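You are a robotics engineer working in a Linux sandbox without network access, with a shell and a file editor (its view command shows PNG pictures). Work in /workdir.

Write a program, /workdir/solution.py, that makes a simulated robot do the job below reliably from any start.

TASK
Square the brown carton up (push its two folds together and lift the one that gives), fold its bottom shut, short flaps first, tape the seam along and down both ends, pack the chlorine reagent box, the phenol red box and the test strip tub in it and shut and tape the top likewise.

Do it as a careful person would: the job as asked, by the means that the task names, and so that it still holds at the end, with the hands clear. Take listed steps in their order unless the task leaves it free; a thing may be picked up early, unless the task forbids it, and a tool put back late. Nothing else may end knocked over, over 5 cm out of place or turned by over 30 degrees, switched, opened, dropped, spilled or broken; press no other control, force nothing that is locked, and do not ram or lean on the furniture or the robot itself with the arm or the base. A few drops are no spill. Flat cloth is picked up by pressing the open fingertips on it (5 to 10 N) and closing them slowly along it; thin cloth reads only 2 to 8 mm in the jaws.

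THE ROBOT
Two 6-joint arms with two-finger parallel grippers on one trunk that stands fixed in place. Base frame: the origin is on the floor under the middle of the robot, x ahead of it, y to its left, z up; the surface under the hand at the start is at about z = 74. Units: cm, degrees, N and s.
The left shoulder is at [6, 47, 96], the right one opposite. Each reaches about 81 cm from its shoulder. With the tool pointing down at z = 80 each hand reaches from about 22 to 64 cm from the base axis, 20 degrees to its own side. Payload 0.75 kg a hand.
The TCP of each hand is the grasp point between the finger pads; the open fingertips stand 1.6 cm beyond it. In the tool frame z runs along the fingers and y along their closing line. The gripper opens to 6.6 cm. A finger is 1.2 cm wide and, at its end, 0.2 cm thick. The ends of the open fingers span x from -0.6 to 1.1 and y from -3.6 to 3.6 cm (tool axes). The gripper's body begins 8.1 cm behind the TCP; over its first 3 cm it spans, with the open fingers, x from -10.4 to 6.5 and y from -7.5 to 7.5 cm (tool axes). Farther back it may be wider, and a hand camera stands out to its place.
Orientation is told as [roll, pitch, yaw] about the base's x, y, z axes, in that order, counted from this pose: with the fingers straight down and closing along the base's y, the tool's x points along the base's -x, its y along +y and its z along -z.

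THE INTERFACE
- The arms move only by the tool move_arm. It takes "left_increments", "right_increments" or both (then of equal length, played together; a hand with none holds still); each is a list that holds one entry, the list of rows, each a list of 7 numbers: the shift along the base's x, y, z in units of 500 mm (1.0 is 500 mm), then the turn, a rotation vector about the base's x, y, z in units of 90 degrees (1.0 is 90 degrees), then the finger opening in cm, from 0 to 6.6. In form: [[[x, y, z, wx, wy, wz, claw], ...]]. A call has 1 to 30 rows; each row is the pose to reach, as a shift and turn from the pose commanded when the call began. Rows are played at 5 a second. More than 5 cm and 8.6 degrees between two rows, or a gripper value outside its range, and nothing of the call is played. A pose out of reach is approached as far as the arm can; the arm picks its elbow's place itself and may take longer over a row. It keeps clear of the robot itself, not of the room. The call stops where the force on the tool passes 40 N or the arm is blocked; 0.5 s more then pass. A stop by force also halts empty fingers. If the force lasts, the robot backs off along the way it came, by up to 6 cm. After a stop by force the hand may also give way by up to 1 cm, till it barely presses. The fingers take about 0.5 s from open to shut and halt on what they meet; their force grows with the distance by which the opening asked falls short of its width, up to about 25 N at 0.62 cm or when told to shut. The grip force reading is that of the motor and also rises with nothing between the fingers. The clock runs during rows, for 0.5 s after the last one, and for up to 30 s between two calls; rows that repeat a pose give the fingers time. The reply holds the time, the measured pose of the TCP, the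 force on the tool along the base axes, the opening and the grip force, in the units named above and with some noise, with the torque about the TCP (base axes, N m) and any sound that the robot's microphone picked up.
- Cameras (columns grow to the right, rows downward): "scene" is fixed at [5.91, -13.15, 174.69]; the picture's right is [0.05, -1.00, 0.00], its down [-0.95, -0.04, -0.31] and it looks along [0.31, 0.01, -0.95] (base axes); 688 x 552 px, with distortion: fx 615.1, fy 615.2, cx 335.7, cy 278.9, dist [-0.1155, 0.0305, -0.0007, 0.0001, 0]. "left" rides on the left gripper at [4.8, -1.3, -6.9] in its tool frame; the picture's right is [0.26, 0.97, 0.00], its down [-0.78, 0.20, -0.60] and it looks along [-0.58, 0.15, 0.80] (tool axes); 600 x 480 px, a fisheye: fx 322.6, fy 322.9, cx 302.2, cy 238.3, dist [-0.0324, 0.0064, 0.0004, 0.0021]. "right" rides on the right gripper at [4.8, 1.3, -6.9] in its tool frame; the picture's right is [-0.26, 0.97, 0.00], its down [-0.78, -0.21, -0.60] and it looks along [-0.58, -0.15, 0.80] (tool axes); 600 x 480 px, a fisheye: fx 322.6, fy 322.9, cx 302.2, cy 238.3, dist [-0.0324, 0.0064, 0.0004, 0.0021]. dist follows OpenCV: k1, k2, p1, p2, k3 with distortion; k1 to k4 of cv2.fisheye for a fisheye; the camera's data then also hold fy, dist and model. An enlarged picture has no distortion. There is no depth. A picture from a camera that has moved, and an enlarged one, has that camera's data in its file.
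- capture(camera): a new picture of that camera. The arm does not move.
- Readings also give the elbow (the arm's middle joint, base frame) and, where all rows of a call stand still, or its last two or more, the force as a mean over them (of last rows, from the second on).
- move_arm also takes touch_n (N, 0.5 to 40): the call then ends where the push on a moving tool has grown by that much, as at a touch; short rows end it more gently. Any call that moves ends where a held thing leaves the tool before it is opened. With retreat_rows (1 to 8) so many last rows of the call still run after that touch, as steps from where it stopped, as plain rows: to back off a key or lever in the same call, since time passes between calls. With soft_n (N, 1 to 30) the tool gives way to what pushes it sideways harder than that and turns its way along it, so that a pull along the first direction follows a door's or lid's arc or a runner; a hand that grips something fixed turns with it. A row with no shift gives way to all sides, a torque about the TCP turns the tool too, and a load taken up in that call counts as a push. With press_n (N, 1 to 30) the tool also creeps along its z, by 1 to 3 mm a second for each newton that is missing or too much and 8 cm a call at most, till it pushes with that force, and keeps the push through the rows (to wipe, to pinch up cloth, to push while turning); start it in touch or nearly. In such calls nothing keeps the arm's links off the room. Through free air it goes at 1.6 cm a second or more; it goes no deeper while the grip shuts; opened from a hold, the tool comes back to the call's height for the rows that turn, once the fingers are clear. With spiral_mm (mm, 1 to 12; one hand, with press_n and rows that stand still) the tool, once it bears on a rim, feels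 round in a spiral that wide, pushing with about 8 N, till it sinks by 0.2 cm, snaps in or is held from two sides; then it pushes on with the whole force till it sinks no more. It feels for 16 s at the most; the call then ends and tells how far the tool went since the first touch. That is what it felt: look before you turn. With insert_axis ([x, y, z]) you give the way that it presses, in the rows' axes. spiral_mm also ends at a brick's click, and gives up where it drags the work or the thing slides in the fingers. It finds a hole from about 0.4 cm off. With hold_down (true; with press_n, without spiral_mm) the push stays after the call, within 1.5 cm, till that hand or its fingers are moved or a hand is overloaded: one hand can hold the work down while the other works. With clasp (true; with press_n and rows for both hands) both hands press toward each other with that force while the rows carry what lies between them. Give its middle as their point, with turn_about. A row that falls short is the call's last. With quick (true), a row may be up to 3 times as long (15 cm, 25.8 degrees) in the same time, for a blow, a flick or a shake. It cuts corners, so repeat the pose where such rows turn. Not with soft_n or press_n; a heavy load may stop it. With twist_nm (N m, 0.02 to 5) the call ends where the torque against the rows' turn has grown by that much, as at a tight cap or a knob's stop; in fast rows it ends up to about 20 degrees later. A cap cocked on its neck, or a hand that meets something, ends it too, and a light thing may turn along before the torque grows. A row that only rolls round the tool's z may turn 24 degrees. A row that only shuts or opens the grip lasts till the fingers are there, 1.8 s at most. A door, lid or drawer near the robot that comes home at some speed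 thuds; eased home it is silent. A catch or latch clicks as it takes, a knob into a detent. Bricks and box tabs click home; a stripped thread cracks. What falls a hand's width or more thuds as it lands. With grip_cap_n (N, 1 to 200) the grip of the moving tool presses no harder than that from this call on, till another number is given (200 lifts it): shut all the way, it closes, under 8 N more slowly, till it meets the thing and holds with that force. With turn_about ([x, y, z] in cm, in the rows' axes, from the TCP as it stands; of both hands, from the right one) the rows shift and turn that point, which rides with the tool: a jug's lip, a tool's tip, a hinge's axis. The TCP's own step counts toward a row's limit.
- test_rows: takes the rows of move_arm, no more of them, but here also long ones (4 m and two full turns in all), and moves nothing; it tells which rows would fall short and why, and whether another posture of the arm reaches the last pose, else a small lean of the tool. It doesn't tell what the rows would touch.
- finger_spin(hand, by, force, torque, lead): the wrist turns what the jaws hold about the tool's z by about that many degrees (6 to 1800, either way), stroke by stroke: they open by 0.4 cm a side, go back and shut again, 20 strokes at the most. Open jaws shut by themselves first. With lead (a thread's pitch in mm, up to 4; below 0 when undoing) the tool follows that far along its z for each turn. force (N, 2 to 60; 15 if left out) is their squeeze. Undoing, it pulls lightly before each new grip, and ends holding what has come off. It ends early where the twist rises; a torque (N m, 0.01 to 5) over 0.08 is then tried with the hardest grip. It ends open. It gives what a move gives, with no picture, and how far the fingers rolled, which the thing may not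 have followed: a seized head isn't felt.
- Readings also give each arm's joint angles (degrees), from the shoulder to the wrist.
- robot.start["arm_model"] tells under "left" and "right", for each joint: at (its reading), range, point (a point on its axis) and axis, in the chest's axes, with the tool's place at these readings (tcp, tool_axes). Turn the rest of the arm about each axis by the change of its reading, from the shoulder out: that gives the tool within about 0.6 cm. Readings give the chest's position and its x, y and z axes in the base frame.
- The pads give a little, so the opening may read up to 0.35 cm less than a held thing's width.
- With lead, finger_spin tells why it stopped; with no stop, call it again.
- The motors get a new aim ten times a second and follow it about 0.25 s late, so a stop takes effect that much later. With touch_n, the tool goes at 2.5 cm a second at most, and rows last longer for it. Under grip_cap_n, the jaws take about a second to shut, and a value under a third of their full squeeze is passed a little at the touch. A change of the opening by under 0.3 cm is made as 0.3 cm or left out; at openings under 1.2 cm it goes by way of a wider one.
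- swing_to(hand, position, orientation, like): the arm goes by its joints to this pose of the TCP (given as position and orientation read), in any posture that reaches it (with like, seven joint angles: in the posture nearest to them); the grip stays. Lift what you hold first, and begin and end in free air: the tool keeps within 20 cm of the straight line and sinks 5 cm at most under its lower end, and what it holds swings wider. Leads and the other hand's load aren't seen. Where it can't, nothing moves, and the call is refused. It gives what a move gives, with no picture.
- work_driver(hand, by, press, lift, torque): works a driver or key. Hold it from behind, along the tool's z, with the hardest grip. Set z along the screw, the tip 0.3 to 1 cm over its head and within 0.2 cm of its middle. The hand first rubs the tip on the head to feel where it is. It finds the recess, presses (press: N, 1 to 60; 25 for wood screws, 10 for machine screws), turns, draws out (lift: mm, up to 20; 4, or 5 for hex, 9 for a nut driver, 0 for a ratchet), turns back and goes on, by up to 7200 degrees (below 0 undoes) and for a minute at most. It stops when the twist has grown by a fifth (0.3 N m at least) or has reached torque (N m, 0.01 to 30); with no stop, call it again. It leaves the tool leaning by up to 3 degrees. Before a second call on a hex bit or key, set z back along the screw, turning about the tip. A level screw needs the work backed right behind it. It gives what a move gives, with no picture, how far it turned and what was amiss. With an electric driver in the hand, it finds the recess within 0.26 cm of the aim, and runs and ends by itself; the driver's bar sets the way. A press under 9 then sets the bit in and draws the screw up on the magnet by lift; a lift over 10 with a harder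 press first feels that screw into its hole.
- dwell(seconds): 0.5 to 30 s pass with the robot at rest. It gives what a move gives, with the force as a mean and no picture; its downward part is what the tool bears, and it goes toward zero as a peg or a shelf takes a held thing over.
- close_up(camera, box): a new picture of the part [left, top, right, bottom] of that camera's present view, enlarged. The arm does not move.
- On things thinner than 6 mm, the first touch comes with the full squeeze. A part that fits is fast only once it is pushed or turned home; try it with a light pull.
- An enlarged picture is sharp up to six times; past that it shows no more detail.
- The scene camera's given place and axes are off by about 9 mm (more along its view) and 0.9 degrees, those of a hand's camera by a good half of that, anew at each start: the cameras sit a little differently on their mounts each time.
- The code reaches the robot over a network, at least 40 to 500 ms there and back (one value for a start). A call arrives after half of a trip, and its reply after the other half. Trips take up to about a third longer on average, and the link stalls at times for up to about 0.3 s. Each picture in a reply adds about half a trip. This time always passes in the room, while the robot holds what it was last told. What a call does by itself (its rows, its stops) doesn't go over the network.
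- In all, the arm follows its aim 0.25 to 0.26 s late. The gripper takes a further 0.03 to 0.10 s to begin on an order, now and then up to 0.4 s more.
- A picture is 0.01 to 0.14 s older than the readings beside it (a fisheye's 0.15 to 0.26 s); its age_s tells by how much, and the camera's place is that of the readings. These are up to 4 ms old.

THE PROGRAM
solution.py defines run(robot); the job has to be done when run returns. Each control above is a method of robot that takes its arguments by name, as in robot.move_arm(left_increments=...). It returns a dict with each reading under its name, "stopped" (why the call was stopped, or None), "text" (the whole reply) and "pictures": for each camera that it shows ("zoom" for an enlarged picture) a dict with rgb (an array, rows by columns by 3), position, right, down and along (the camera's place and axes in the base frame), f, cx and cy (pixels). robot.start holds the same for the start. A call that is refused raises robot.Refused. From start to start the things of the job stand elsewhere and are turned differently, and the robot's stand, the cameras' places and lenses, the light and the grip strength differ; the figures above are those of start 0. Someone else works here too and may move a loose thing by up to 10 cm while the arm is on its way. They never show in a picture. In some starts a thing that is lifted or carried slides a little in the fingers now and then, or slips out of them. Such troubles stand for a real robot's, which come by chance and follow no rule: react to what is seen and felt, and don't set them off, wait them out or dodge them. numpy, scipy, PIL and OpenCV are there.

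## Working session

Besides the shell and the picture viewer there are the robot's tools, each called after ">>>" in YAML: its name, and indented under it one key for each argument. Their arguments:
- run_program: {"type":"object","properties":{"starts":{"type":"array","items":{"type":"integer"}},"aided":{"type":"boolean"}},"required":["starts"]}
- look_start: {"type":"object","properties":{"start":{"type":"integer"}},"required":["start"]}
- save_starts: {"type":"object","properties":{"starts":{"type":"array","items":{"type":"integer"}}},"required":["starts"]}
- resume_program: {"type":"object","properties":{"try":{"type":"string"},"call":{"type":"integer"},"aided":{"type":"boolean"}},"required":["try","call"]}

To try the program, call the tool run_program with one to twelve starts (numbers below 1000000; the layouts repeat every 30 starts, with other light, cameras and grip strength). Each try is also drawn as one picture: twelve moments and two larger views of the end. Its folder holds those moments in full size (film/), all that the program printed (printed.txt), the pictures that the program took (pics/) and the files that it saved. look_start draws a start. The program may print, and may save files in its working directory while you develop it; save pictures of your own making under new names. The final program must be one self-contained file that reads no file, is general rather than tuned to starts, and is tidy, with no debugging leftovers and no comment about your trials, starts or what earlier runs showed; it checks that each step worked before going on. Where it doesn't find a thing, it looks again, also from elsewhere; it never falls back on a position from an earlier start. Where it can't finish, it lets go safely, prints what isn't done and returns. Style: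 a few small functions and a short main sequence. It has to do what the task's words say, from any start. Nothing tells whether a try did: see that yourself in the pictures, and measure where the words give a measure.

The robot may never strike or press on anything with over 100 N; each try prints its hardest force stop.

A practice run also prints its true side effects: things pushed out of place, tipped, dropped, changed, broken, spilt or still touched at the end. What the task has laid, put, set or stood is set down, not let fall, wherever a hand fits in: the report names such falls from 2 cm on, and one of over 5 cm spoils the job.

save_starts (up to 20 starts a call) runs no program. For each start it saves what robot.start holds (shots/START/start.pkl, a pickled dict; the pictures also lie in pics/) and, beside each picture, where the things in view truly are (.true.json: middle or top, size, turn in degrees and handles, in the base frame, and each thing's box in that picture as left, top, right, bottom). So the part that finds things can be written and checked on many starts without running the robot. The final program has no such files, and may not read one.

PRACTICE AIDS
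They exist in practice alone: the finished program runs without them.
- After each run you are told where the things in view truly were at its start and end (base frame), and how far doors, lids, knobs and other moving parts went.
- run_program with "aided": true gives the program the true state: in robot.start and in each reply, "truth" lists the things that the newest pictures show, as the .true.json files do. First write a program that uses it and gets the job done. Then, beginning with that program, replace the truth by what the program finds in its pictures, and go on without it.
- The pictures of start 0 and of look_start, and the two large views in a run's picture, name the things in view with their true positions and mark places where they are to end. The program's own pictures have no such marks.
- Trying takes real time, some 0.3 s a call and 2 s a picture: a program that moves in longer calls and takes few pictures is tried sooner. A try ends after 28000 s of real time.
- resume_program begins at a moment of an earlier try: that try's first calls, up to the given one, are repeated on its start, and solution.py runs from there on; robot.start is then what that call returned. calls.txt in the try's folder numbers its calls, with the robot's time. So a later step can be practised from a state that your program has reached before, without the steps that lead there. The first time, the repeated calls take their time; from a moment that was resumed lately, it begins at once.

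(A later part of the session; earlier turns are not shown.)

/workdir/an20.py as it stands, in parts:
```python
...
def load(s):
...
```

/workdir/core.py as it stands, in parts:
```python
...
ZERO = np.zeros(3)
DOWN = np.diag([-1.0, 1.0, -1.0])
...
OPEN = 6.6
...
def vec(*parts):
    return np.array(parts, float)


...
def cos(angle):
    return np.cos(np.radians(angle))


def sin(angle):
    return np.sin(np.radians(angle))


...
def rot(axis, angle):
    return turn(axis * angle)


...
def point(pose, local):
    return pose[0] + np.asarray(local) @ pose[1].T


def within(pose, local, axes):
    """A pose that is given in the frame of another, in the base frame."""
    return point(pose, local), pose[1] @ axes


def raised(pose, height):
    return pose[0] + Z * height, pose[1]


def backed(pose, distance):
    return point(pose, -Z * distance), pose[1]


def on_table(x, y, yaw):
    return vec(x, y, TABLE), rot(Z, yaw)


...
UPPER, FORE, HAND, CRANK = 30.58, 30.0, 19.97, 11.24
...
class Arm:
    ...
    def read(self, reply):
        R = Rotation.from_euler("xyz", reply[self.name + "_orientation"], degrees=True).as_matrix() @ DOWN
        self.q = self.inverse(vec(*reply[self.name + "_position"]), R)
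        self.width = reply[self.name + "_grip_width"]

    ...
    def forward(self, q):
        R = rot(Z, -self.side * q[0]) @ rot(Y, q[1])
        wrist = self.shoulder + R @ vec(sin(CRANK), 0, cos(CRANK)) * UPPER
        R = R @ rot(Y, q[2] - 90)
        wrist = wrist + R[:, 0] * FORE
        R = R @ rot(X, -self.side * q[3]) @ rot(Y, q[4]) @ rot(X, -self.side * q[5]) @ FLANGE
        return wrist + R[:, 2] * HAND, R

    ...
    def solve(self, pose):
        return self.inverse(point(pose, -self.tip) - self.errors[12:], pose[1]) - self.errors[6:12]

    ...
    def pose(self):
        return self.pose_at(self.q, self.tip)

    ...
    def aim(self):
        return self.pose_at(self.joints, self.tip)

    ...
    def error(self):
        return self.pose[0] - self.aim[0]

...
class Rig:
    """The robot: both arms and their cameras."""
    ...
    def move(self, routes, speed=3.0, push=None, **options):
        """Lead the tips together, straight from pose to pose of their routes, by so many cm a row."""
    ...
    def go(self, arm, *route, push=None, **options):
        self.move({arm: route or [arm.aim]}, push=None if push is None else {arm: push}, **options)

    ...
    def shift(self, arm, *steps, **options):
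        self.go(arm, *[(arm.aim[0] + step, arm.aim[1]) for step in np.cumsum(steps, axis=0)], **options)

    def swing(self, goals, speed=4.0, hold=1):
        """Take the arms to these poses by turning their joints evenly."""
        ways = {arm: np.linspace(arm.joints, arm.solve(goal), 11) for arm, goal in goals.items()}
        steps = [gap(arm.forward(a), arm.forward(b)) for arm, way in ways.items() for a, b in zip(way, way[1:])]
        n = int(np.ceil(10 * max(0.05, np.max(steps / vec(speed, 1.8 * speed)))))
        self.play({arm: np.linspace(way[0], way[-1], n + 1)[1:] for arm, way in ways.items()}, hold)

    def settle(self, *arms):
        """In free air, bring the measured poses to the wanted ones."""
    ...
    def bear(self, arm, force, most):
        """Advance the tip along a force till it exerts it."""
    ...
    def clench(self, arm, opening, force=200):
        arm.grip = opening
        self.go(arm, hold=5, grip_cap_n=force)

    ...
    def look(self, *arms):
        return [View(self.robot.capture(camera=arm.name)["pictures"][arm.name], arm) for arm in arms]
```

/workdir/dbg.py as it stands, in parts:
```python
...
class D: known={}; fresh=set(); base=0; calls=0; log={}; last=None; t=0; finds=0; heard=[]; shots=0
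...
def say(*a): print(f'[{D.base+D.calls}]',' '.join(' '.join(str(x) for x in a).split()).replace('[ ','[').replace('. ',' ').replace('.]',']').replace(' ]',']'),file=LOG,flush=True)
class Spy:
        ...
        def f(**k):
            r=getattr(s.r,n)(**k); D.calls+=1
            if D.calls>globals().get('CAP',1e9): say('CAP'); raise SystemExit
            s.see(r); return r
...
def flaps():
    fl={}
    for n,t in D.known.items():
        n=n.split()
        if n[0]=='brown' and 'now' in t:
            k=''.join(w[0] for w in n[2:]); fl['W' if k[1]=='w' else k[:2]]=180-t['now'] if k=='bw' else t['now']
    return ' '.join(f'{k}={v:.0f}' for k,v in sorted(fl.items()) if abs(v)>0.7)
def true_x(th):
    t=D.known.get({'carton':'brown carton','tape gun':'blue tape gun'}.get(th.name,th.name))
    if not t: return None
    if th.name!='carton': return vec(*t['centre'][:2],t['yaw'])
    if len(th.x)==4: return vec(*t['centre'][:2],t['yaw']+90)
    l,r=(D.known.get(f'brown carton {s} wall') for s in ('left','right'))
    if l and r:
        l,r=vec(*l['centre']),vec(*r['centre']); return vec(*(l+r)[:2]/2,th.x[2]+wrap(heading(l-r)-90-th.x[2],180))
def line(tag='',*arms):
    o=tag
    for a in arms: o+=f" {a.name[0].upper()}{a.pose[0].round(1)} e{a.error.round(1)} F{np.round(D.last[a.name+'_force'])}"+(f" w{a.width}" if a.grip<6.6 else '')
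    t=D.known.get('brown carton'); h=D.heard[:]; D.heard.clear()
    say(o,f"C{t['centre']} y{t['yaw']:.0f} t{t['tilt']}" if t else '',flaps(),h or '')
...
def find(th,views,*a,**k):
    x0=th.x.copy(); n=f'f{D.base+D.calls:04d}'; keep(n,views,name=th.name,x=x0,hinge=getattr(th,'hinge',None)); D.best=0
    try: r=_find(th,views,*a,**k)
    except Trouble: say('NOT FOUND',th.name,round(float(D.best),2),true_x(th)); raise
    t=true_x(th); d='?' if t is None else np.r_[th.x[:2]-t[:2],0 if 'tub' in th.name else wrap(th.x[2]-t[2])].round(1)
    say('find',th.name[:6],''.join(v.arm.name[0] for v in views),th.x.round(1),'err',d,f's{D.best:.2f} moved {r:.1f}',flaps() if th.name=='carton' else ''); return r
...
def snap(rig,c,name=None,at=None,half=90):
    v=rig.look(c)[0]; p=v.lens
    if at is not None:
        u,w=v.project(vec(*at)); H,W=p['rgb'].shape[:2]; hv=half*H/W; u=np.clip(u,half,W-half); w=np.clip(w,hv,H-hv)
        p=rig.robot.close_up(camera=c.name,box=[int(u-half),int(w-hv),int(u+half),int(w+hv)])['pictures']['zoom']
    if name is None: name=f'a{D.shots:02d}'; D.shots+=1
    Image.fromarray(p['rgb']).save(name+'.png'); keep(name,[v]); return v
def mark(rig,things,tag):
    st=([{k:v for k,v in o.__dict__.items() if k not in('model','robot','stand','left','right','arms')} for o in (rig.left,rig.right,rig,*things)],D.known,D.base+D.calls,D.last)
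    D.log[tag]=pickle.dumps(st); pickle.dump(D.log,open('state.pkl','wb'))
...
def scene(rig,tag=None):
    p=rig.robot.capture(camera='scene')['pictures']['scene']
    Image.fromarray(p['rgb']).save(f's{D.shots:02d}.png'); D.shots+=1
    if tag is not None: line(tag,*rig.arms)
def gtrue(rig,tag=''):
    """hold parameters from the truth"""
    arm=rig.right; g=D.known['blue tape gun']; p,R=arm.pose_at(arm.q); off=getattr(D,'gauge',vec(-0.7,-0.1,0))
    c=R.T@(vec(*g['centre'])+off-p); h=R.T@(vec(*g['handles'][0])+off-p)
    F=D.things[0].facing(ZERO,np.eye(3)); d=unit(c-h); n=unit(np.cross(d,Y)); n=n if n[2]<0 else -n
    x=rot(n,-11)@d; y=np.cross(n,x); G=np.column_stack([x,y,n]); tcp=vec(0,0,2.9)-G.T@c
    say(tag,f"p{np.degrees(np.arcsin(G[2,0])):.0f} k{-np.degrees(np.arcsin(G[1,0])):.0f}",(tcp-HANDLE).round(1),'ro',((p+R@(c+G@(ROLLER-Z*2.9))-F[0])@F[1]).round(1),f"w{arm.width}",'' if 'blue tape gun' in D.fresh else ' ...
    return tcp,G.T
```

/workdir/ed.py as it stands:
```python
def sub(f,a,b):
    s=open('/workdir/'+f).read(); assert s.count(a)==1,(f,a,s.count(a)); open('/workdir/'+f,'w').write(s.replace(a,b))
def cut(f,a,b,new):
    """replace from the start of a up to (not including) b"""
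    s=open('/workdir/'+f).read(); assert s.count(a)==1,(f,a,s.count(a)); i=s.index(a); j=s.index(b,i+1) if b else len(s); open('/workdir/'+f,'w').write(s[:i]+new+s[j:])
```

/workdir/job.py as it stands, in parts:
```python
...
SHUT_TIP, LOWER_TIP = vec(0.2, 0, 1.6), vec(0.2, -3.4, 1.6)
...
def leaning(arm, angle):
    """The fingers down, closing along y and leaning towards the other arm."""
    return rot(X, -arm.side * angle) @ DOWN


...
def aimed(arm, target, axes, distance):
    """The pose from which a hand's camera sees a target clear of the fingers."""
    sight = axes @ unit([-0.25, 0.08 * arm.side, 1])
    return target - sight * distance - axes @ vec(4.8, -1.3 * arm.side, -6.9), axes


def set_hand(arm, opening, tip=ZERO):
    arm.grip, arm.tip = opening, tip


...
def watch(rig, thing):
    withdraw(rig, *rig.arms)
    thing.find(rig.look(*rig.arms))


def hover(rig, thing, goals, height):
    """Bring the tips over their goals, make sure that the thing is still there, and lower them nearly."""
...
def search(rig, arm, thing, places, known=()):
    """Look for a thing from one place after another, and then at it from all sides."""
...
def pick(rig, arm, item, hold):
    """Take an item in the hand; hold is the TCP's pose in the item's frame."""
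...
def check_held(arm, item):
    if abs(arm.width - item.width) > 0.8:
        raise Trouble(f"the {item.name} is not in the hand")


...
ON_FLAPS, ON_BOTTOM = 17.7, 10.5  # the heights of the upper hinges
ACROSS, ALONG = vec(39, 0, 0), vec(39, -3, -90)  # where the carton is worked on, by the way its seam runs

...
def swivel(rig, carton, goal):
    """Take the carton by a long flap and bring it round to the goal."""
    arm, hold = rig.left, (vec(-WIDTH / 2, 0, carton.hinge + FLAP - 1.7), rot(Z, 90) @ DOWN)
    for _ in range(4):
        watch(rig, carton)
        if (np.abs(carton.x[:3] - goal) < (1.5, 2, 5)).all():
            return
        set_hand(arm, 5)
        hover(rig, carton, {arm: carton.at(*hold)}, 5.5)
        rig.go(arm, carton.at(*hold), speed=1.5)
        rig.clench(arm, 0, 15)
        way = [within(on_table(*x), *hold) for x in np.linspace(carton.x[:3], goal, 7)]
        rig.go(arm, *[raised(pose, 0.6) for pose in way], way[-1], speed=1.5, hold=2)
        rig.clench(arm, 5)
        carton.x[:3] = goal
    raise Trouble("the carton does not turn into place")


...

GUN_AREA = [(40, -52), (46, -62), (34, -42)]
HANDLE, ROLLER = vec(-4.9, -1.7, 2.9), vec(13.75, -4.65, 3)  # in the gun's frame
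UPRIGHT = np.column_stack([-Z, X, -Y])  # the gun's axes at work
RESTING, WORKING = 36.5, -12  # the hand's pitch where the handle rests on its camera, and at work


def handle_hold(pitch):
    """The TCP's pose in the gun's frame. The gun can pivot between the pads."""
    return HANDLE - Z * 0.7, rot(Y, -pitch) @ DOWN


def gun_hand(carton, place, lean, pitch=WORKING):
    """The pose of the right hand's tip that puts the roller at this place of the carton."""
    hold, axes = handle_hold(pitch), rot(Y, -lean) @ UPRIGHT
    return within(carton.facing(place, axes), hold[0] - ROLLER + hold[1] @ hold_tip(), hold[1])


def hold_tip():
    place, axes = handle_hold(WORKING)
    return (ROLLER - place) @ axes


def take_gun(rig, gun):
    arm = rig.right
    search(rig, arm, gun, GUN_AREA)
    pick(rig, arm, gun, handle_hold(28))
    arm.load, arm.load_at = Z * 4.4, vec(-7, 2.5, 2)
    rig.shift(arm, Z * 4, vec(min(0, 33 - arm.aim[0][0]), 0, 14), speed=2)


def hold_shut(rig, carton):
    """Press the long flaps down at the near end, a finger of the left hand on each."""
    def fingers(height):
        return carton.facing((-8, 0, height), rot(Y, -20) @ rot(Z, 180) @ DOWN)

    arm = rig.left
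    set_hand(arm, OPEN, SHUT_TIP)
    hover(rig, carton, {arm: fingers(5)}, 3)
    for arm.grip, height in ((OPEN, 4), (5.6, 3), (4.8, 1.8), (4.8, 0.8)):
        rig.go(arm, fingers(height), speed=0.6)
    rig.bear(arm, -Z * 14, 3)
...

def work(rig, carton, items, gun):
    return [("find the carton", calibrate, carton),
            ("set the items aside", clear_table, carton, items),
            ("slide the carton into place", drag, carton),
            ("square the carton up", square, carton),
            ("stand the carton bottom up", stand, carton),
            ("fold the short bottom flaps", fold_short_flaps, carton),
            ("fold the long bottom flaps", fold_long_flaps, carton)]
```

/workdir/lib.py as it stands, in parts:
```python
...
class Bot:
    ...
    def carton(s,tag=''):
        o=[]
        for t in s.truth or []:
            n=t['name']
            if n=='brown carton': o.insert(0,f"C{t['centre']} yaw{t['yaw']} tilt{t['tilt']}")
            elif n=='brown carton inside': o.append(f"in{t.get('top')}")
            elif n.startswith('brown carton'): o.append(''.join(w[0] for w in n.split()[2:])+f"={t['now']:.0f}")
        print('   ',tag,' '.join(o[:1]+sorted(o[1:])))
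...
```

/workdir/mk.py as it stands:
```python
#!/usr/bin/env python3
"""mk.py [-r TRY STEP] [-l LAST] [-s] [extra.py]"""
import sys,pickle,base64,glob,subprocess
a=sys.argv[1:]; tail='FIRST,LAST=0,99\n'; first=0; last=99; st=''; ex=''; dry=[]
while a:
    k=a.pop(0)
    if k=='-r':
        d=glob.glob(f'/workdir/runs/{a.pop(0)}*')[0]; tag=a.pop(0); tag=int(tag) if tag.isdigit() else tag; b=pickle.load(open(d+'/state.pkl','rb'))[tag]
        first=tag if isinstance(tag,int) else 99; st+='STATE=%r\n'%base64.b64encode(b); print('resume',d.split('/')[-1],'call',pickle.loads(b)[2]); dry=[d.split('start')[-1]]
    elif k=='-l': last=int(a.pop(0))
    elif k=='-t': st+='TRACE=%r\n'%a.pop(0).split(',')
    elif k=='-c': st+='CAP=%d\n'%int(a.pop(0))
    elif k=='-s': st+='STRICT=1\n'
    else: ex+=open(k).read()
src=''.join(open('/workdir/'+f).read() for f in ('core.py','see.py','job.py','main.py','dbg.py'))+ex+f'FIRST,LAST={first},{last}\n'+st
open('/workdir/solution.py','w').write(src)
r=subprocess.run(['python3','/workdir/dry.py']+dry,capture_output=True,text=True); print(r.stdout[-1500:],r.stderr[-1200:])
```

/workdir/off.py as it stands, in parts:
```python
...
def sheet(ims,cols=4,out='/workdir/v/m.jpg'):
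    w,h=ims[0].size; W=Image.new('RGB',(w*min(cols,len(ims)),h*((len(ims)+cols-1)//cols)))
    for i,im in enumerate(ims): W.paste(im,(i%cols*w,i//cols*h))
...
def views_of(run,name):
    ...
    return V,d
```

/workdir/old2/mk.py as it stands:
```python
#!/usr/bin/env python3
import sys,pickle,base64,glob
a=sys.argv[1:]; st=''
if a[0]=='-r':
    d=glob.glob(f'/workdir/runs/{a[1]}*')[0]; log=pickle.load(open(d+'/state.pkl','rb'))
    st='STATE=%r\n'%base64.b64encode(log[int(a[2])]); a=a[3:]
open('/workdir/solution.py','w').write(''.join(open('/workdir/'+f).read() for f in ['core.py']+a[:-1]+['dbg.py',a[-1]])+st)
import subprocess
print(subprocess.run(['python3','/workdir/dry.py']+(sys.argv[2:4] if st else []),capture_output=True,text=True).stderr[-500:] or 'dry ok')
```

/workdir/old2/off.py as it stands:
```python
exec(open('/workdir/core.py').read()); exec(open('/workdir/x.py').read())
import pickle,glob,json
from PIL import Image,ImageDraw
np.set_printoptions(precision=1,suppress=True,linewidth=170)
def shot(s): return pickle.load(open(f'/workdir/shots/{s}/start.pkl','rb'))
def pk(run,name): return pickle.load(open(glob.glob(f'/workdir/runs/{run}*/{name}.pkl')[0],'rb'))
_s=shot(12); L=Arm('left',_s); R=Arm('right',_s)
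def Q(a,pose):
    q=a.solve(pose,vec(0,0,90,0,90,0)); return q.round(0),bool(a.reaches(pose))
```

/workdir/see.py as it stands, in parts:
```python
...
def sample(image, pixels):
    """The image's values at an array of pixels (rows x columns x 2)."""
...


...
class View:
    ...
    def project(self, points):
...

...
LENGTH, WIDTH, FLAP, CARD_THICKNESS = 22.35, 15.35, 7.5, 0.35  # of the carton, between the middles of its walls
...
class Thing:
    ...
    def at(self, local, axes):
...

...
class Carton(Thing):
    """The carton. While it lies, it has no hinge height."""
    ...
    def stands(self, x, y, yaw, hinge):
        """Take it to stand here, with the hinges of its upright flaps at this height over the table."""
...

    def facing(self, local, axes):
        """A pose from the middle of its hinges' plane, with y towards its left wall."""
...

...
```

View /workdir/v/m.jpg

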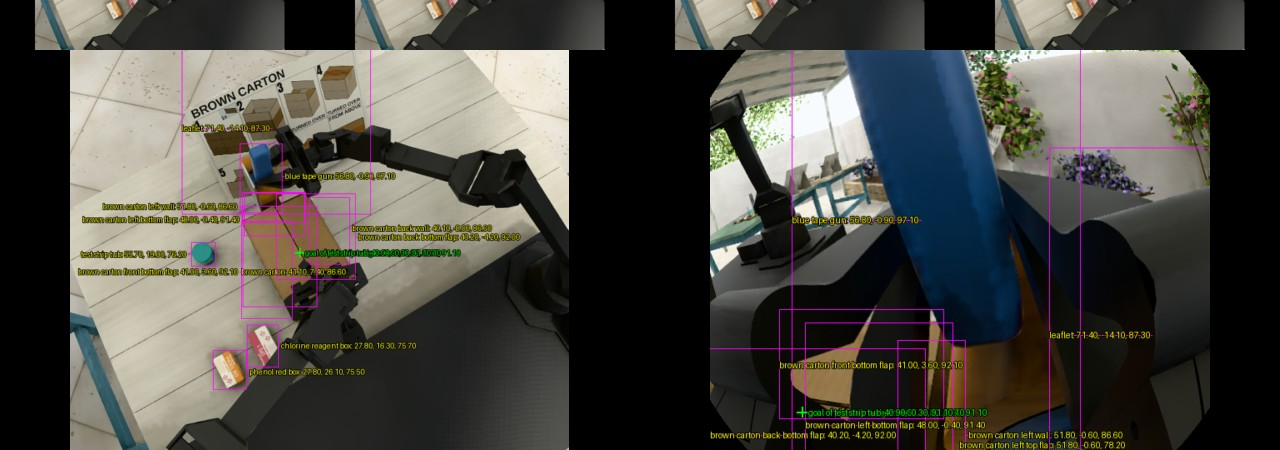

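```bash
cd /workdir && cut -c1-170 runs/063_start12/printed.txt | head -26; cat > an29.py <<'E'
from off import *
exec(open('/workdir/job.py').read())
c=Carton(); c.stands(0,0,0,17.7)
def T(q,G):
    p,Rr=R.forward(q); out=rot(Z,q[0])@X
    return cos(q[1]+q[2]-90)+1.58*sin(q[1]+CRANK)+0.14*Rr[:,2]@out+4.4*(G-R.shoulder)@out/620
print('stall',[T(q:=vec(-20,a,b,114,65,58),point(R.forward(vec(-20,a,b,114,65,58)),(-5,2.5,1))).round(2) for a,b in ((42,70),(44.4,72.9),(45,68),(47.4,69),(48.8,79.3),(50,75),(51.6,74))])
for pitch in (-12,-20):
  hold=handle_hold(pitch); R.tip=(ROLLER-hold[0])@hold[1]
  for cx,cy,phi in ((39,-3,0),(37,-6,0),(38,-6,-10),(37,-6,-10),(36,-6,-10),(37,-8,-10),(36,-8,-15),(37,-6,-15),(37,-3,-15),(36,-3,-20),(35,-6,-20),(38,-10,-15)):
    o=''
    for hinge in (17.7,10.5):
      F=raised(on_table(cx,cy,phi),hinge); P=lambda s,z,le:within(F,(s,0,z),rot(Y,-le)@UPRIGHT@hold[1]); q=lambda *a:R.solve(P(*a))
      G=lambda s,z,le: point(within(F,(s,0,z),rot(Y,-le)@UPRIGHT),vec(0,0,3)-ROLLER)
      L.tip=SHUT_TIP; ql=L.solve(within(F,(-8,0,0),rot(Y,-20)@rot(Z,180)@DOWN))[2]; ql2=L.solve(within(F,(2,4.5,0),leaning(L,15)))[2]
      n=q(-13,-5.5,55); rc=point(within(F,(-13,0,-5.5),rot(Y,-55)@UPRIGHT),vec(4,0.9,3)-ROLLER)
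      o+=f'| T {T(q(12.5,-5.5,9),G(12.5,-5.5,9)):.2f} {T(q(12.5,0,9),G(12.5,0,9)):.2f} near {n[[0,2,3,4,5]].round(0)} {q(-11.5,2,55)[3]:.0f} roll x{rc[0]:.1f} z{rc[2]-5.4:.1f} L {ql:.0f} {ql2:.0f} '
    print(pitch,cx,cy,phi,o)
E
python3 an29.py
```

```text
[364]  tip[-23.4  -2.3   3.6] pitch 9 inplane 3 true roller [52.  -1.8 95.6] tilt 92
[366]  tip[-23.3  -2.6   3.9] pitch 10 inplane 2 true roller [49.9 -1.5 86.6] tilt 92
[371] touch ['363:snap'] ro[12.8 -0.3 86. ] F[17.  8. -5.] w2.17
[373]  tip[-23.3  -2.1   3.8] pitch 10 inplane 3 true roller [49.5 -1.9 86. ] tilt 92
[374] on  ro[12.6 -0.2 86.3] F[-6. -4. -6.] w2.19
[375]  tip[-23.3  -1.7   4.1] pitch 10 inplane 4 true roller [49.6 -1.6 86.2] tilt 92
[375] L[28.3 -1.5 93.6] e[-0.26 0.02 -0.01] F[1 -5 23] C[36.7, 5.9, 86.6] y-179 t90 W=88 bb=90 fb=90 ft=-4 lb=90 rb=91
[376] wall f4  ro[12.6  0.  90.5] F[ 7.  3. -9.] w2.19
[377]  tip[-23.4  -1.6   3.7] pitch 9 inplane 4 true roller [49.4 -2.  90.5] tilt 91
[384]  tip[-23.4  -2.    4. ] pitch 10 inplane 3 true roller [50.3 -1.4 86.8] tilt 93
[389] touch  ro[13. -0. 86.] F[17.  8. -6.] w2.17
[391]  tip[-23.4  -1.4   4. ] pitch 10 inplane 5 true roller [49.4 -1.5 86. ] tilt 93
[392] on  ro[12.3  0.4 86.5] F[-6. -6. -5.] w2.22
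[393]  tip[-23.4  -1.    3.9] pitch 10 inplane 6 true roller [49.3 -1.4 86.5] tilt 92
[393] L[28.3 -1.5 93.6] e[-0.25 0.03 -0.01] F[-6 7 19] C[36.7, 5.9, 86.6] y-179 t90 W=88 bb=90 fb=90 ft=-4 lb=90 rb=91
[394] wall f6  ro[12.2  0.4 90.6] F[  8.   2. -10.] w2.24
[395]  tip[-23.6  -0.3   3.7] pitch 9 inplane 7 true roller [49.5 -1.6 90.5] tilt 93
[402]  tip[-23.5  -2.    4.2] pitch 11 inplane 3 true roller [49.4 -1.4 86.6] tilt 94
[408] touch  ro[13.  -0.1 86.1] F[16.  7. -5.] w2.17
[410]  tip[-23.6  -0.5   3.6] pitch 9 inplane 7 true roller [49.3 -1.9 86.1] tilt 91
[411] on  ro[11.1  0.4 86.2] F[-3. -3. -3.] w2.36
[412]  tip[-23.7   1.2   3.1] pitch 8 inplane 11 true roller [49.3 -1.7 86.1] tilt 91
[412] L[28.3 -1.5 93.6] e[-0.22 0.02 -0.04] F[-2 -6 24] C[36.7, 5.8, 86.6] y-179 t90 W=88 bb=90 fb=90 ft=-4 lb=90 rb=91
[413] wall f8 ['413:rip, rip'] ro[11.4  0.5 90.9] F[15.  5. -7.] w2.43
[414]  tip[-23.9   2.9   3.1] pitch 8 inplane 15 true roller [49.6 -1.2 90.6] tilt 92
[418]  ['418:snap'] ro[  4.9 -24.9 100. ] F[11.  1. -2.] w2.17
stall [np.float64(2.74), np.float64(2.73), np.float64(2.78), np.float64(2.79), np.float64(2.68), np.float64(2.74), np.float64(2.76)]
-12 39 -3 0 | T 2.73 2.70 near [ 69. 138. 148.  73. -41.] 140 roll x21.2 z90.9 L 59 57 | T 2.76 2.74 near [ 69. 137. 149.  85. -49.] 145 roll x21.2 z83.7 L 67 65 
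-12 37 -6 0 | T 2.56 2.52 near [ 71. 145. 150.  76. -44.] 142 roll x19.2 z90.9 L 48 52 | T 2.60 2.57 near [ 71. 144. 151.  90. -52.] 147 roll x19.2 z83.7 L 57 61 
-12 38 -6 -10 | T 2.43 2.39 near [ 77. 138. 167.  70. -50.] 161 roll x20.5 z90.9 L 59 39 | T 2.49 2.45 near [ 77. 136. 168.  84. -53.] 163 roll x20.5 z83.7 L 66 50 
-12 37 -6 -10 | T 2.39 2.35 near [ 80. 138. 169.  70. -51.] 163 roll x19.5 z90.9 L 61 44 | T 2.45 2.40 near [ 80. 137. 170.  84. -53.] 166 roll x19.5 z83.7 L 68 53 
-12 36 -6 -10 | T 2.35 2.30 near [ 82. 139. 171.  70. -52.] 166 roll x18.5 z90.9 L 62 48 | T 2.41 2.36 near [ 82. 137. 172.  84. -54.] 168 roll x18.5 z83.7 L 69 57 
-12 37 -8 -10 | T 2.34 2.29 near [ 79. 142. 168.  72. -51.] 162 roll x19.5 z90.9 L 52 31 | T 2.40 2.35 near [ 79. 141. 169.  87. -54.] 165 roll x19.5 z83.7 L 60 44 
-12 36 -8 -15 | T 2.21 2.16 near [ 84. 138. 179.  69. -55.] 175 roll x18.8 z90.9 L 59 29 | T 2.28 2.22 near [ 84. 137. 179.  84. -55.] 176 roll x18.8 z83.7 L 66 43 
-12 37 -6 -15 | T 2.31 2.26 near [ 83. 134. 178.  67. -54.] 173 roll x19.8 z90.9 L 66 38 | T 2.37 2.32 near [ 83. 132. 178.  80. -55.] 174 roll x19.8 z83.7 L 72 49 
-12 37 -3 -15 | T 2.39 2.35 near [ 83. 127. 178.  64. -55.] 174 roll x19.8 z90.9 L 76 52 | T 2.45 2.40 near [ 83. 126. 178.  76. -55.] 175 roll x19.8 z83.7 L 82 61 
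-12 36 -3 -20 | T 2.26 2.22 near [  87.  122. -172.   62.  -60.] -174 roll x19.3 z90.9 L 80 51 | T 2.33 2.28 near [  87.  121. -173.   73.  -59.] -175 roll x19.3 z83.7 L 86 60 
-12 35 -6 -20 | T 2.13 2.08 near [  89.  129. -171.   65.  -61.] -172 roll x18.3 z90.9 L 72 41 | T 2.21 2.15 near [  89.  128. -171.   77.  -59.] -173 roll x18.3 z83.7 L 78 51 
-12 38 -10 -15 | T 2.25 2.20 near [ 79. 142. 174.  71. -53.] 169 roll x20.8 z90.9 L 46 11 | T 2.31 2.26 near [ 79. 140. 174.  86. -55.] 170 roll x20.8 z83.7 L 55 11 
-20 39 -3 0 | T 2.77 2.74 near [ 65. 135. 139.  82. -40.] 134 roll x21.2 z90.9 L 59 57 | T 2.80 2.78 near [ 65. 133. 140.  91. -48.] 136 roll x21.2 z83.7 L 67 65 
-20 37 -6 0 | T 2.60 2.57 near [ 67. 142. 141.  84. -43.] 135 roll x19.2 z90.9 L 48 52 | T 2.65 2.61 near [ 67. 140. 141.  96. -52.] 138 roll x19.2 z83.7 L 57 61 
-20 38 -6 -10 | T 2.48 2.44 near [ 73. 136. 156.  78. -47.] 151 roll x20.5 z90.9 L 59 39 | T 2.54 2.50 near [ 73. 134. 157.  90. -52.] 153 roll x20.5 z83.7 L 66 50 
-20 37 -6 -10 | T 2.44 2.40 near [ 75. 136. 158.  78. -47.] 153 roll x19.5 z90.9 L 61 44 | T 2.50 2.45 near [ 75. 134. 159.  90. -52.] 155 roll x19.5 z83.7 L 68 53 
-20 36 -6 -10 | T 2.40 2.36 near [ 77. 137. 160.  78. -48.] 155 roll x18.5 z90.9 L 62 48 | T 2.46 2.41 near [ 77. 135. 161.  90. -53.] 157 roll x18.5 z83.7 L 69 57 
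-20 37 -8 -10 | T 2.39 2.35 near [ 74. 140. 157.  80. -48.] 152 roll x19.5 z90.9 L 52 31 | T 2.45 2.40 near [ 74. 138. 158.  93. -53.] 154 roll x19.5 z83.7 L 60 44 
-20 36 -8 -15 | T 2.26 2.21 near [ 79. 137. 168.  77. -51.] 163 roll x18.8 z90.9 L 59 29 | T 2.33 2.28 near [ 79. 135. 168.  90. -54.] 165 roll x18.8 z83.7 L 66 43 
-20 37 -6 -15 | T 2.36 2.31 near [ 78. 133. 166.  75. -50.] 162 roll x19.8 z90.9 L 66 38 | T 2.42 2.37 near [ 78. 130. 167.  87. -53.] 163 roll x19.8 z83.7 L 72 49 
-20 37 -3 -15 | T 2.44 2.40 near [ 79. 126. 167.  71. -50.] 163 roll x19.8 z90.9 L 76 52 | T 2.50 2.46 near [ 79. 124. 168.  82. -53.] 164 roll x19.8 z83.7 L 82 61 
-20 36 -3 -20 | T 2.32 2.27 near [ 83. 122. 176.  68. -55.] 173 roll x19.3 z90.9 L 80 51 | T 2.39 2.34 near [ 83. 120. 177.  79. -55.] 174 roll x19.3 z83.7 L 86 60 
-20 35 -6 -20 | T 2.19 2.14 near [ 84. 129. 178.  72. -55.] 174 roll x18.3 z90.9 L 72 41 | T 2.27 2.21 near [ 84. 127. 178.  84. -56.] 175 roll x18.3 z83.7 L 78 51 
-20 38 -10 -15 | T 2.30 2.26 near [ 74. 140. 163.  79. -50.] 157 roll x20.8 z90.9 L 46 11 | T 2.37 2.32 near [ 74. 138. 163.  93. -54.] 159 roll x20.8 z83.7 L 55 11 
```

```bash
cd /workdir && cat > an30.py <<'E'
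from off import *
V,d=views_of('078','f0303'); x=vec(38.85,-50.7,2.0)
ims=[]
for v,z in ((V[0],0.3),(V[3],0.3),(V[3],5.3),(V[2],3)):
    gx,gy=np.meshgrid(np.arange(-17,19,0.05),np.arange(10,-10,-0.05))
    P=point(on_table(*x),np.stack([gx,gy,gx*0+z],-1)); im=Image.fromarray(sample(v.lens['rgb'],v.project(P))); D=ImageDraw.Draw(im)
    for a in range(-15,19,5):
        for b in (-5,0,5): D.ellipse([(a+17)*20-2,(10-b)*20-2,(a+17)*20+2,(10-b)*20+2],fill=(255,0,0))
    D.ellipse([(13.75+17)*20-3,(14.65)*20-3,(13.75+17)*20+3,(14.65)*20+3],fill=(0,255,0))
    ims.append(im)
sheet(ims,2)
E
python3 an30.py
```

```text
(no output)
```

View /workdir/v/m.jpg

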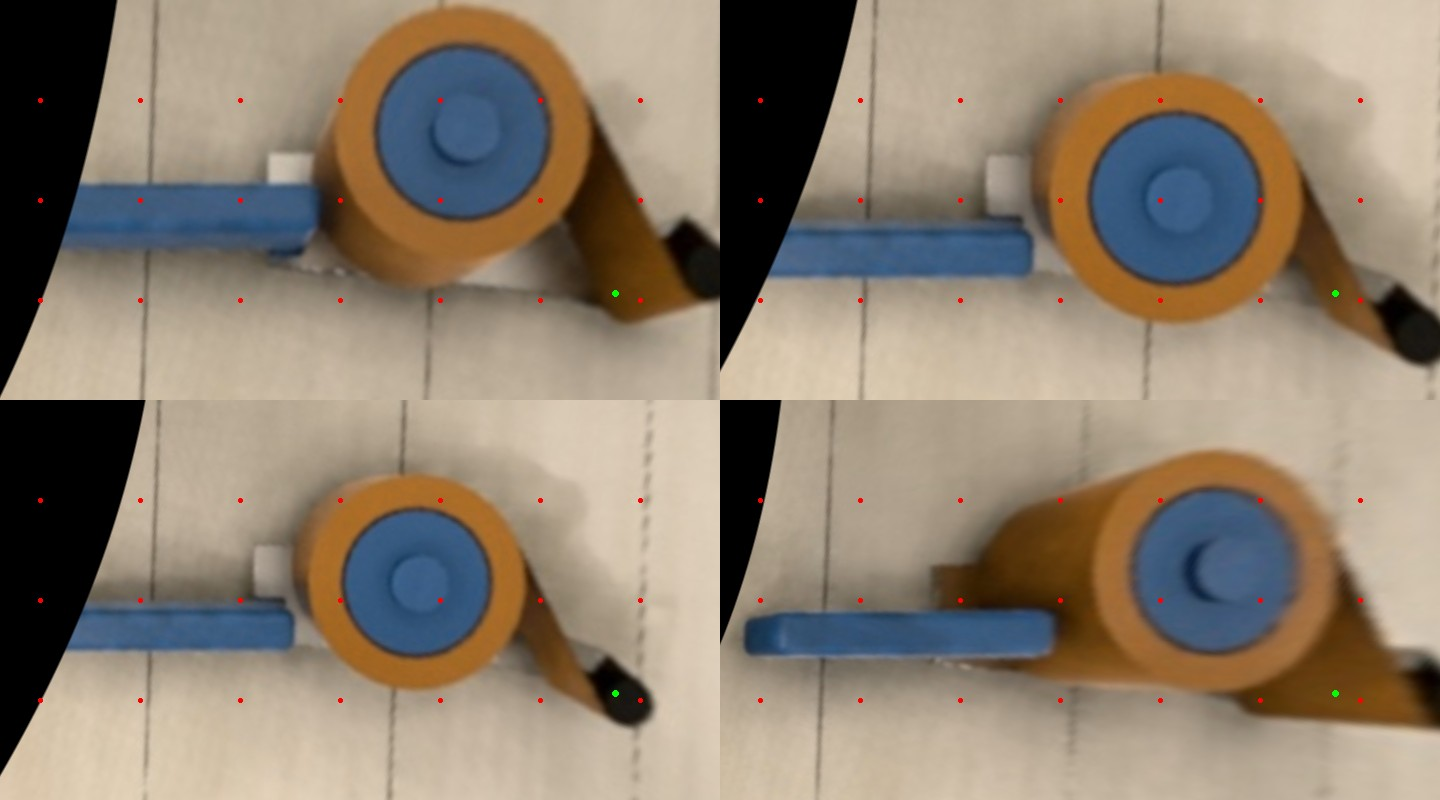

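```bash
cd /workdir && cat > an31.py <<'E'
from off import *
exec(open('/workdir/job.py').read())
lay=json.load(open('v/layouts.json'))
for k in sorted(lay,key=lambda k:lay[k]['tape gun'][0])[::3]:
    x=lay[k]['tape gun']; o=f'{k} {np.round(x)}'
    for p,h in ((28,0),(28,8),(36.5,0),(36.5,4),(30,0),(20,8),(10,16)):
        o+=f' | {R.solve(raised(within(on_table(*x),*handle_hold(p)),h))[3:].round(0)}'
    print(o)
print(R.solve((vec(32,-50,98),rot(Y,-10)@DOWN)))
E
python3 an31.py
```

```text
29 [ 31. -56.  32.] | [  67.   30. -148.] | [  44.   42. -119.] | [  74.   38. -160.] | [  63.   42. -146.] | [  70.   32. -151.] | [  32.   39. -103.] | [ 11.  58. -76.]
7 [ 40. -57.  10.] | [  96.   20. -139.] | [ 51.  25. -90.] | [ 114.   30. -161.] | [  97.   27. -142.] | [ 102.   22. -146.] | [ 29.  28. -65.] | [  8.  53. -41.]
24 [ 41. -60.   0.] | [ 105.   17. -138.] | [ 50.  21. -80.] | [ 125.   28. -162.] | [ 108.   23. -143.] | [ 112.   19. -146.] | [ 25.  26. -54.] | [  6.  53. -33.]
22 [ 42. -60. -10.] | [ 132.   13. -151.] | [ 42.  14. -59.] | [ 150.   26. -170.] | [ 135.   19. -155.] | [ 139.   16. -158.] | [ 16.  23. -32.] | [  4.  52. -18.]
16 [ 42. -51.  -4.] | [ 163.   13. -171.] | [ 25.   9. -32.] | [ 169.   29. -178.] | [ 163.   18. -171.] | [ 166.   17. -173.] | [  7.  20. -14.] | [ 1. 51. -7.]
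13 [ 44. -62. -30.] | [-150.    9.  159.] | [-23.  11.  31.] | [-165.   23.  174.] | [-155.   15.  164.] | [-157.   12.  165.] | [-8. 22. 15.] | [-2. 52.  8.]
5 [ 46. -62.  16.] | [  64.   25. -111.] | [ 43.  33. -88.] | [  85.   30. -135.] | [  74.   31. -122.] | [  69.   26. -118.] | [ 26.  37. -70.] | [  9.  58. -50.]
9 [ 48. -54.  12.] | [  82.   15. -112.] | [ 42.  23. -70.] | [ 115.   23. -147.] | [  97.   21. -128.] | [  92.   16. -123.] | [ 21.  30. -48.] | [  6.  55. -32.]
20 [ 50. -45.  -8.] | [-122.    7.  132.] | [-24.  14.  34.] | [-156.   19.  168.] | [-142.   12.  153.] | [-138.    9.  149.] | [-9. 25. 18.] | [-2. 53. 11.]
18 [ 52. -60.  12.] | [ 57.  21. -93.] | [ 38.  30. -71.] | [  88.   24. -125.] | [  75.   25. -110.] | [  65.   21. -101.] | [ 21.  36. -54.] | [  7.  60. -38.]
[ -7.58 -22.74 128.8    1.46  64.03  -8.11]
```

```bash
cd /workdir && python3 - <<'E'
from ed import *
sub('job.py','vec(39, 0, 0), vec(39, -3, -90)','vec(39, 0, 0), vec(37.5, -6.5, -98)')
cut('job.py','GUN_AREA = ','def work(','''GUN_AREA = [(40, -52), (46, -62), (34, -42)]
GRASP, ROLLER = vec(-4.9, -1.7, 2.2), vec(13.75, -4.65, 3)  # in the gun's frame
UPRIGHT = np.column_stack([-Z, X, -Y])  # the gun's axes at work
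CARRY = vec(32, -50, 99), DOWN
# The gun pivots between the pads. The hand's pitch to it when the handle rests on the camera, and at work:
RESTING, WORKING = 36.5, -15
ROLLER_TIP = (ROLLER - GRASP) @ rot(Y, -WORKING) @ DOWN


def gun_hand(carton, place, lean, pitch=WORKING):
    """The pose of the right hand's tip that puts the roller at this place of the carton."""
    axes = rot(Y, -pitch) @ DOWN
    return within(carton.facing(place, rot(Y, -lean) @ UPRIGHT), GRASP - ROLLER + axes @ ROLLER_TIP, axes)


def take_gun(rig, gun):
    arm = rig.right
    search(rig, arm, gun, GUN_AREA)
    pick(rig, arm, gun, (GRASP, DOWN))
    arm.load, arm.load_at = Z * 4.4, vec(-6.5, 2.5, 1)
    rig.go(arm, gun.at(GRASP + (3.5, 0, 11), DOWN), raised(arm.aim, 17), CARRY, speed=1.5)
    check_held(arm, gun)


def return_gun(rig, gun):
    """Lay the gun down where it was taken. Its nose comes down first."""
    arm = rig.right
    set_hand(arm, 0)
    rig.swing({arm: CARRY}, speed=2.5)
    rig.go(arm, gun.at(GRASP + Z * 17, DOWN), gun.at(GRASP + (3.5, 0, 12), DOWN), speed=1.5)
    rig.go(arm, gun.at(GRASP + (1.5, 0, 7), DOWN), speed=0.8)
    arm.load = ZERO
    rig.go(arm, gun.at(GRASP + Z * 1.5, DOWN), gun.at(GRASP, DOWN), speed=0.8, hold=2)
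    rig.clench(arm, OPEN)
    rig.go(arm, backed(arm.aim, 12), hold=2)


def hold_shut(rig, carton):
    """Press the long flaps down at the near end, a finger of the left hand on each."""
    def fingers(height):
        return carton.facing((-8, 0, height), rot(Y, -20) @ rot(Z, 180) @ DOWN)

    arm = rig.left
    set_hand(arm, OPEN, SHUT_TIP)
    hover(rig, carton, {arm: fingers(5)}, 3)
    for arm.grip, height in ((OPEN, 4), (5.6, 3), (4.8, 1.8), (4.8, 0.8)):
        rig.go(arm, fingers(height), speed=0.6)
    rig.bear(arm, -Z * 14, 3)
    carton.x[5:] = 90


def set_gun(rig, carton):
    """With the gun's plate against the carton's side, turn the hand to its working pitch."""
    arm = rig.right
    set_hand(arm, 0, ROLLER_TIP)
    rig.swing({arm: gun_hand(carton, (4, -20, 0), 9, RESTING)}, speed=2.5)
    rig.go(arm, gun_hand(carton, (4, -12, -2), 9, RESTING), speed=2, hold=1)
    rig.settle(arm)
    rig.go(arm, *[gun_hand(carton, (4, -10.3, -2), 9, pitch) for pitch in np.linspace(RESTING, WORKING, 7)],
           speed=1.5, hold=2)
    rig.go(arm, gun_hand(carton, (6, -13, -2), 9), gun_hand(carton, (14.5, -13, -3), 9), speed=1.5)


def lay_tape(rig, carton):
    """Lay one strip up the far end, along the seam and down the near end."""
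    def roller(along, height, lean):
        return gun_hand(carton, (along, 0, height), lean)

    def where():
        return (right.aim[0] - middle) @ axes

    left, right = rig.arms
    middle, axes = carton.facing(ZERO, np.eye(3))
    seam = axes[:, 0]
    rig.go(right, roller(14.5, -5.5, 9), speed=1.5, hold=1)
    rig.settle(right)
    rig.move({right: [roller(13.6, -5.5, 9)], left: [left.aim]}, push={left: -Z * 14 + seam * 3}, speed=0.5)
    rig.bear(right, -seam * 5, 4)
    far = where()[0]
    rig.go(right, roller(far, -0.5, 9), speed=0.4, hold=1)
    rig.move({right: [roller(13, -0.3, 9)], left: [left.aim]}, push={right: ZERO, left: -Z * 14}, speed=0.5)
    rig.go(right, roller(12.6, 1.4, 10), roller(10.8, 2.3, 12), speed=0.5)
    rig.bear(right, -Z * 8, 3)
    top = where()[2]
    rig.go(right, roller(1, top, 12), speed=0.4, hold=1)
    rig.shift(left, Z * 4, Y * 14 + Z * 3, push=ZERO)
    rig.go(right, roller(-10.6, top, 12), speed=0.4, hold=1)
    set_hand(left, 2, SHUT_TIP)
    press = carton.facing((1, 4.5, 0.5), leaning(left, 20))
    rig.swing({left: raised(press, 4)})
    rig.go(left, press, speed=1.5)
    rig.bear(left, -Z * 14, 3)
    rig.go(right, roller(-10.8, 2, 12), push=ZERO, speed=0.5)
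    rig.go(right, roller(-11.5, 2.1, 50), speed=1.2)
    rig.go(right, roller(-13, 1.3, 50), roller(-13.3, -0.7, 50), speed=0.5)
    rig.go(left, push=-Z * 14 - seam * 3)
    rig.bear(right, seam * 5, 4)
    near = where()[0]
    rig.go(right, roller(near, -5, 50), speed=0.4, hold=1)
    rig.move({right: [roller(-14, -5, 50)], left: [left.aim]}, push={right: ZERO, left: -Z * 14}, speed=0.6)
    rig.go(right, roller(-16, -1, 45), roller(-16, 5, 30), gun_hand(carton, (-8, -18, 6), 15), speed=2)
    rig.shift(left, Z * 4, Y * 10 + Z * 3, push=ZERO)


''')
sub('dbg.py','(tcp-HANDLE)','(tcp-GRASP)')
E
cat > x1.py <<'E'
_pl=Rig.play
def pl(rig,tracks,*a,**k):
    _pl(rig,tracks,*a,**k); st=traceback.extract_stack()
    fs=[f for f in st if f.name in ('take_gun','set_gun','lay_tape','return_gun')]
    if fs and not any(f.name in('settle','search','pick') for f in st) and 'blue tape gun' in D.known:
        c=D.things[0]; F=c.facing(ZERO,np.eye(3)); o=f'{(fs[-1].line or "")[4:30]}|'
        if not any(f.name=='bear' for f in st): scene(rig)
        for arm in tracks: o+=f" {arm.name[0].upper()}{((arm.pose[0]-F[0])@F[1]).round(1)} e{(arm.error@F[1]).round(1)}"
        if rig.right in tracks: gtrue(rig,o)
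        else: say(o,(true_x(c)-c.x[:3]).round(1),flaps())
Rig.play=pl
def extra(rig,carton,items,gun):
    L,R=rig.arms
    take_gun(rig,gun); mark(rig,D.things,'took'); hold_shut(rig,carton); set_gun(rig,carton)
    mark(rig,D.things,'set')
    lay_tape(rig,carton); line('',L,R); mark(rig,D.things,'laid')
    return_gun(rig,gun); gun.find(rig.look(R)); mark(rig,D.things,'back')
    rig.swing({L:aimed(L,vec(38,-6,90),leaning(L,35),36)},hold=2); snap(rig,L)
E
python3 mk.py -r 076 6 -s -c 220 x1.py
```

```text
resume 076_start12 call 260
12
 dry
 ['[278] == end t=0']
 [262] RANGE left [57 45 22 5 109 137] ['swivel', 'hover', 'swing', 'pl']
 [266] RANGE left [55 51 23 -1 103 46] ['swivel', 'go', 'move', 'pl']
 [269] CLEAR carton left ['watch', 'withdraw', 'swing', 'pl'] [39.7 3.6 99.8]
 
```

```bash
cd /workdir && python3 - <<'E'
from ed import *
sub('job.py','vec(39, 0, 0), vec(37.5, -6.5, -98)','vec(39, 0, 0), vec(37.5, -6.5, 82)')
cut('job.py','''    arm, hold = rig.left, (vec(-WIDTH / 2, 0''','''        set_hand(arm, 5)''','''    for _ in range(4):
        watch(rig, carton)
        if (np.abs(carton.x[:3] - goal) < (1.2, 1.5, 4)).all():
            return
        arm = rig.left if carton.x[2] + goal[2] < -10 else rig.right
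        hold = vec(-WIDTH / 2, 0, carton.hinge + FLAP - 1.7), leaning(arm, 12) @ rot(Z, -90 * arm.side)
''')
E
python3 mk.py -r 076 6 -s -c 220 x1.py; cat dry_extra.py
```

```text
resume 076_start12 call 260
12 dry ['[278] == end t=0']
 
_pl=g['_play']
def pl(rig,tracks,*a,**k):
    import traceback
    who=[f.name for f in traceback.extract_stack()]
    if 'swing' in who:
      for arm,rows in tracks.items():
        for q in rows:
            pose=arm.pose_at(q); P=np.vstack([g['point'](pose,g['BODY']),g['point'](pose,[[0,3.4,1.6],[0,-3.4,1.6]])]); x,y,z=P.T
            lim=79.5 if 'calibrate' in who else 79.2
            if z.min()<lim or ((x<19)&(z<84.2)).any() or ((x>61)&(y<10)&(z<75+(x-59)*1.3)).any():
                g['say']('CLEAR',arm.name,who[-5:-2],pose[0].round(1),z.min().round(1),x.min().round(1),x.max().round(1)); break
    return _pl(rig,tracks,*a,**k)
g['_play']=pl

_pl2=g['_play']
def pl2(rig,tracks,*a,**k):
    import traceback
    who=[f.name for f in traceback.extract_stack()]; c=g['D'].things[0]
    if 'swing' in who and c.x[:2].any():
      B=c.model.shape(c.x).reshape(-1,3); Bl=(B-c.pose[0])@c.pose[1]; lo,hi=Bl.min(0)-0.8,Bl.max(0)+0.8
      for arm,rows in tracks.items():
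        for q in rows:
            pose=arm.pose_at(q); w=arm.grip/2+0.2
            P=np.vstack([g['point'](pose,g['edge_points'](g['BODY'][None]).reshape(-1,3)),g['point'](pose,[[0,s*w,z] for s in(1,-1) for z in (1.6,-2,-5)])]); P=(P-c.pose[0])@c.pose[1]
            if ((P>lo)&(P<hi)).all(1).any(): g['say']('CLEAR carton',arm.name,who[-6:-2],pose[0].round(1)); break
    return _pl2(rig,tracks,*a,**k)
g['_play']=pl2
```

>>> resume_program:
  try: "076_start12"
  call: 260
  aided: true

```text
start 12: the program ran to its end; ended at 681 s after 98 calls; force stops 0; side effects: test carton back bottom is still touched; test carton front bottom is still touched; test gun is still touched; test gun does not stay where it was left; picture: runs/081_start12/film.png
truly, at the start (base frame, cm): brown carton middle [36.0, -4.1, 74.2], turned -78.0 degrees; chlorine reagent box middle [42.6, 20.5, 75.7], turned -34.0 degrees; brown carton inside top [31.6, -5.0, 81.8], turned -78.0 degrees; phenol red box middle [31.6, 26.9, 75.5], turned 141.0 degrees; test strip tub middle [55.7, 16.3, 76.2], turned -112.0 degrees; brown carton left bottom flap middle [26.9, -2.5, 74.8], turned to 0.0 degrees (shut 90.0, open 0.0); brown carton left top flap middle [43.5, 1.1, 74.8], turned to 0.0 degrees (shut 90.0, open 0.0); brown carton front bottom flap middle [27.3, -6.0, 74.2], turned to 0.0 degrees (shut 90.0, open 0.0); brown carton left wall middle [35.2, -0.7, 74.8], turned to 2.0 degrees (shut 90.0, open 0.0); brown carton back bottom flap middle [30.5, -20.6, 75.1], turned to 0.0 degrees (shut 90.0, open 0.0); brown carton back wall middle [39.2, -18.7, 75.1], turned to 178.0 degrees (shut 90.0, open 0.0); brown carton front top flap middle [44.7, -2.2,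 74.2], turned to 0.0 degrees (shut 90.0, open 0.0); brown carton back top flap middle [47.9, -16.8, 75.1], turned to 0.0 degrees (shut 90.0, open 0.0)
truly, at the end (base frame, cm): brown carton middle [37.8, -12.5, 86.7], turned -5.0 degrees; chlorine reagent box middle [27.8, 16.3, 75.7], turned 0.0 degrees; brown carton inside top [38.5, -4.8, 91.2], turned -5.0 degrees; phenol red box middle [27.8, 26.1, 75.5], turned -180.0 degrees; test strip tub middle [55.7, 19.0, 76.2], turned -113.0 degrees; brown carton left bottom flap middle [31.3, -4.2, 91.4], turned to 89.5 degrees (shut 90.0, open 0.0); brown carton left wall middle [27.5, -3.8, 86.6], turned to 88.6 degrees (shut 90.0, open 0.0); blue tape gun middle [52.3, -7.8, 102.5], turned 6.0 degrees; brown carton front bottom flap middle [38.1, -8.7, 92.0], turned to 86.6 degrees (shut 90.0, open 0.0); brown carton back bottom flap middle [39.2, -1.0, 92.0], turned to 86.3 degrees (shut 90.0, open 0.0); brown carton back wall middle [39.5, 2.8, 86.7], turned to 91.4 degrees (shut 90.0, open 0.0); brown carton left top flap middle [27.6, -3.8, 78.1], turned to 0.3 degrees (shut 90.0, open 0.0); brown carton right bottom flap middle [46.0, -5.4, 91.5], turned to 89.5 degrees (shut 90.0, open 0.0); brown carton front top flap middle [37.9, -12.4, 77.8], turned to 0.5 degrees (shut 90.0, open 0.0); brown carton back top flap middle [39.6, 2.8, 77.8], turned to 0.4 degrees (shut 90.0, open 0.0); brown carton right wall middle [49.8, -5.8, 86.8], turned to 88.6 degrees (shut 90.0, open 0.0)
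truly, parts that move: brown carton left bottom flap turns from 90 (shut) to 0 (open) degrees: 0 at the start, 0 to 144.9 on the way, 89.5 at the end; brown carton left top flap turns from 90 (shut) to 0 (open) degrees: 0 at the start, 0 to 0.3 on the way, 0.3 at the end; brown carton front bottom flap turns from 90 (shut) to 0 (open) degrees: 0 at the start, -1.5 to 90.3 on the way, 86.6 at the end; brown carton left wall turns from 90 (shut) to 0 (open) degrees: 2 at the start, 2 to 90.7 on the way, 88.6 at the end; brown carton back bottom flap turns from 90 (shut) to 0 (open) degrees: 0 at the start, -1.4 to 90.3 on the way, 86.3 at the end; brown carton back wall turns from 90 (shut) to 0 (open) degrees: 178 at the start, 89.3 to 178 on the way, 91.4 at the end; brown carton front top flap turns from 90 (shut) to 0 (open) degrees: 0 at the start, -5.9 to 1.5 on the way, 0.5 at the end; brown carton back top flap turns from 90 (shut) to 0 (open) degrees: 0 at the start, -1.7 to 2.8 on the way, 0.4 at the end
```

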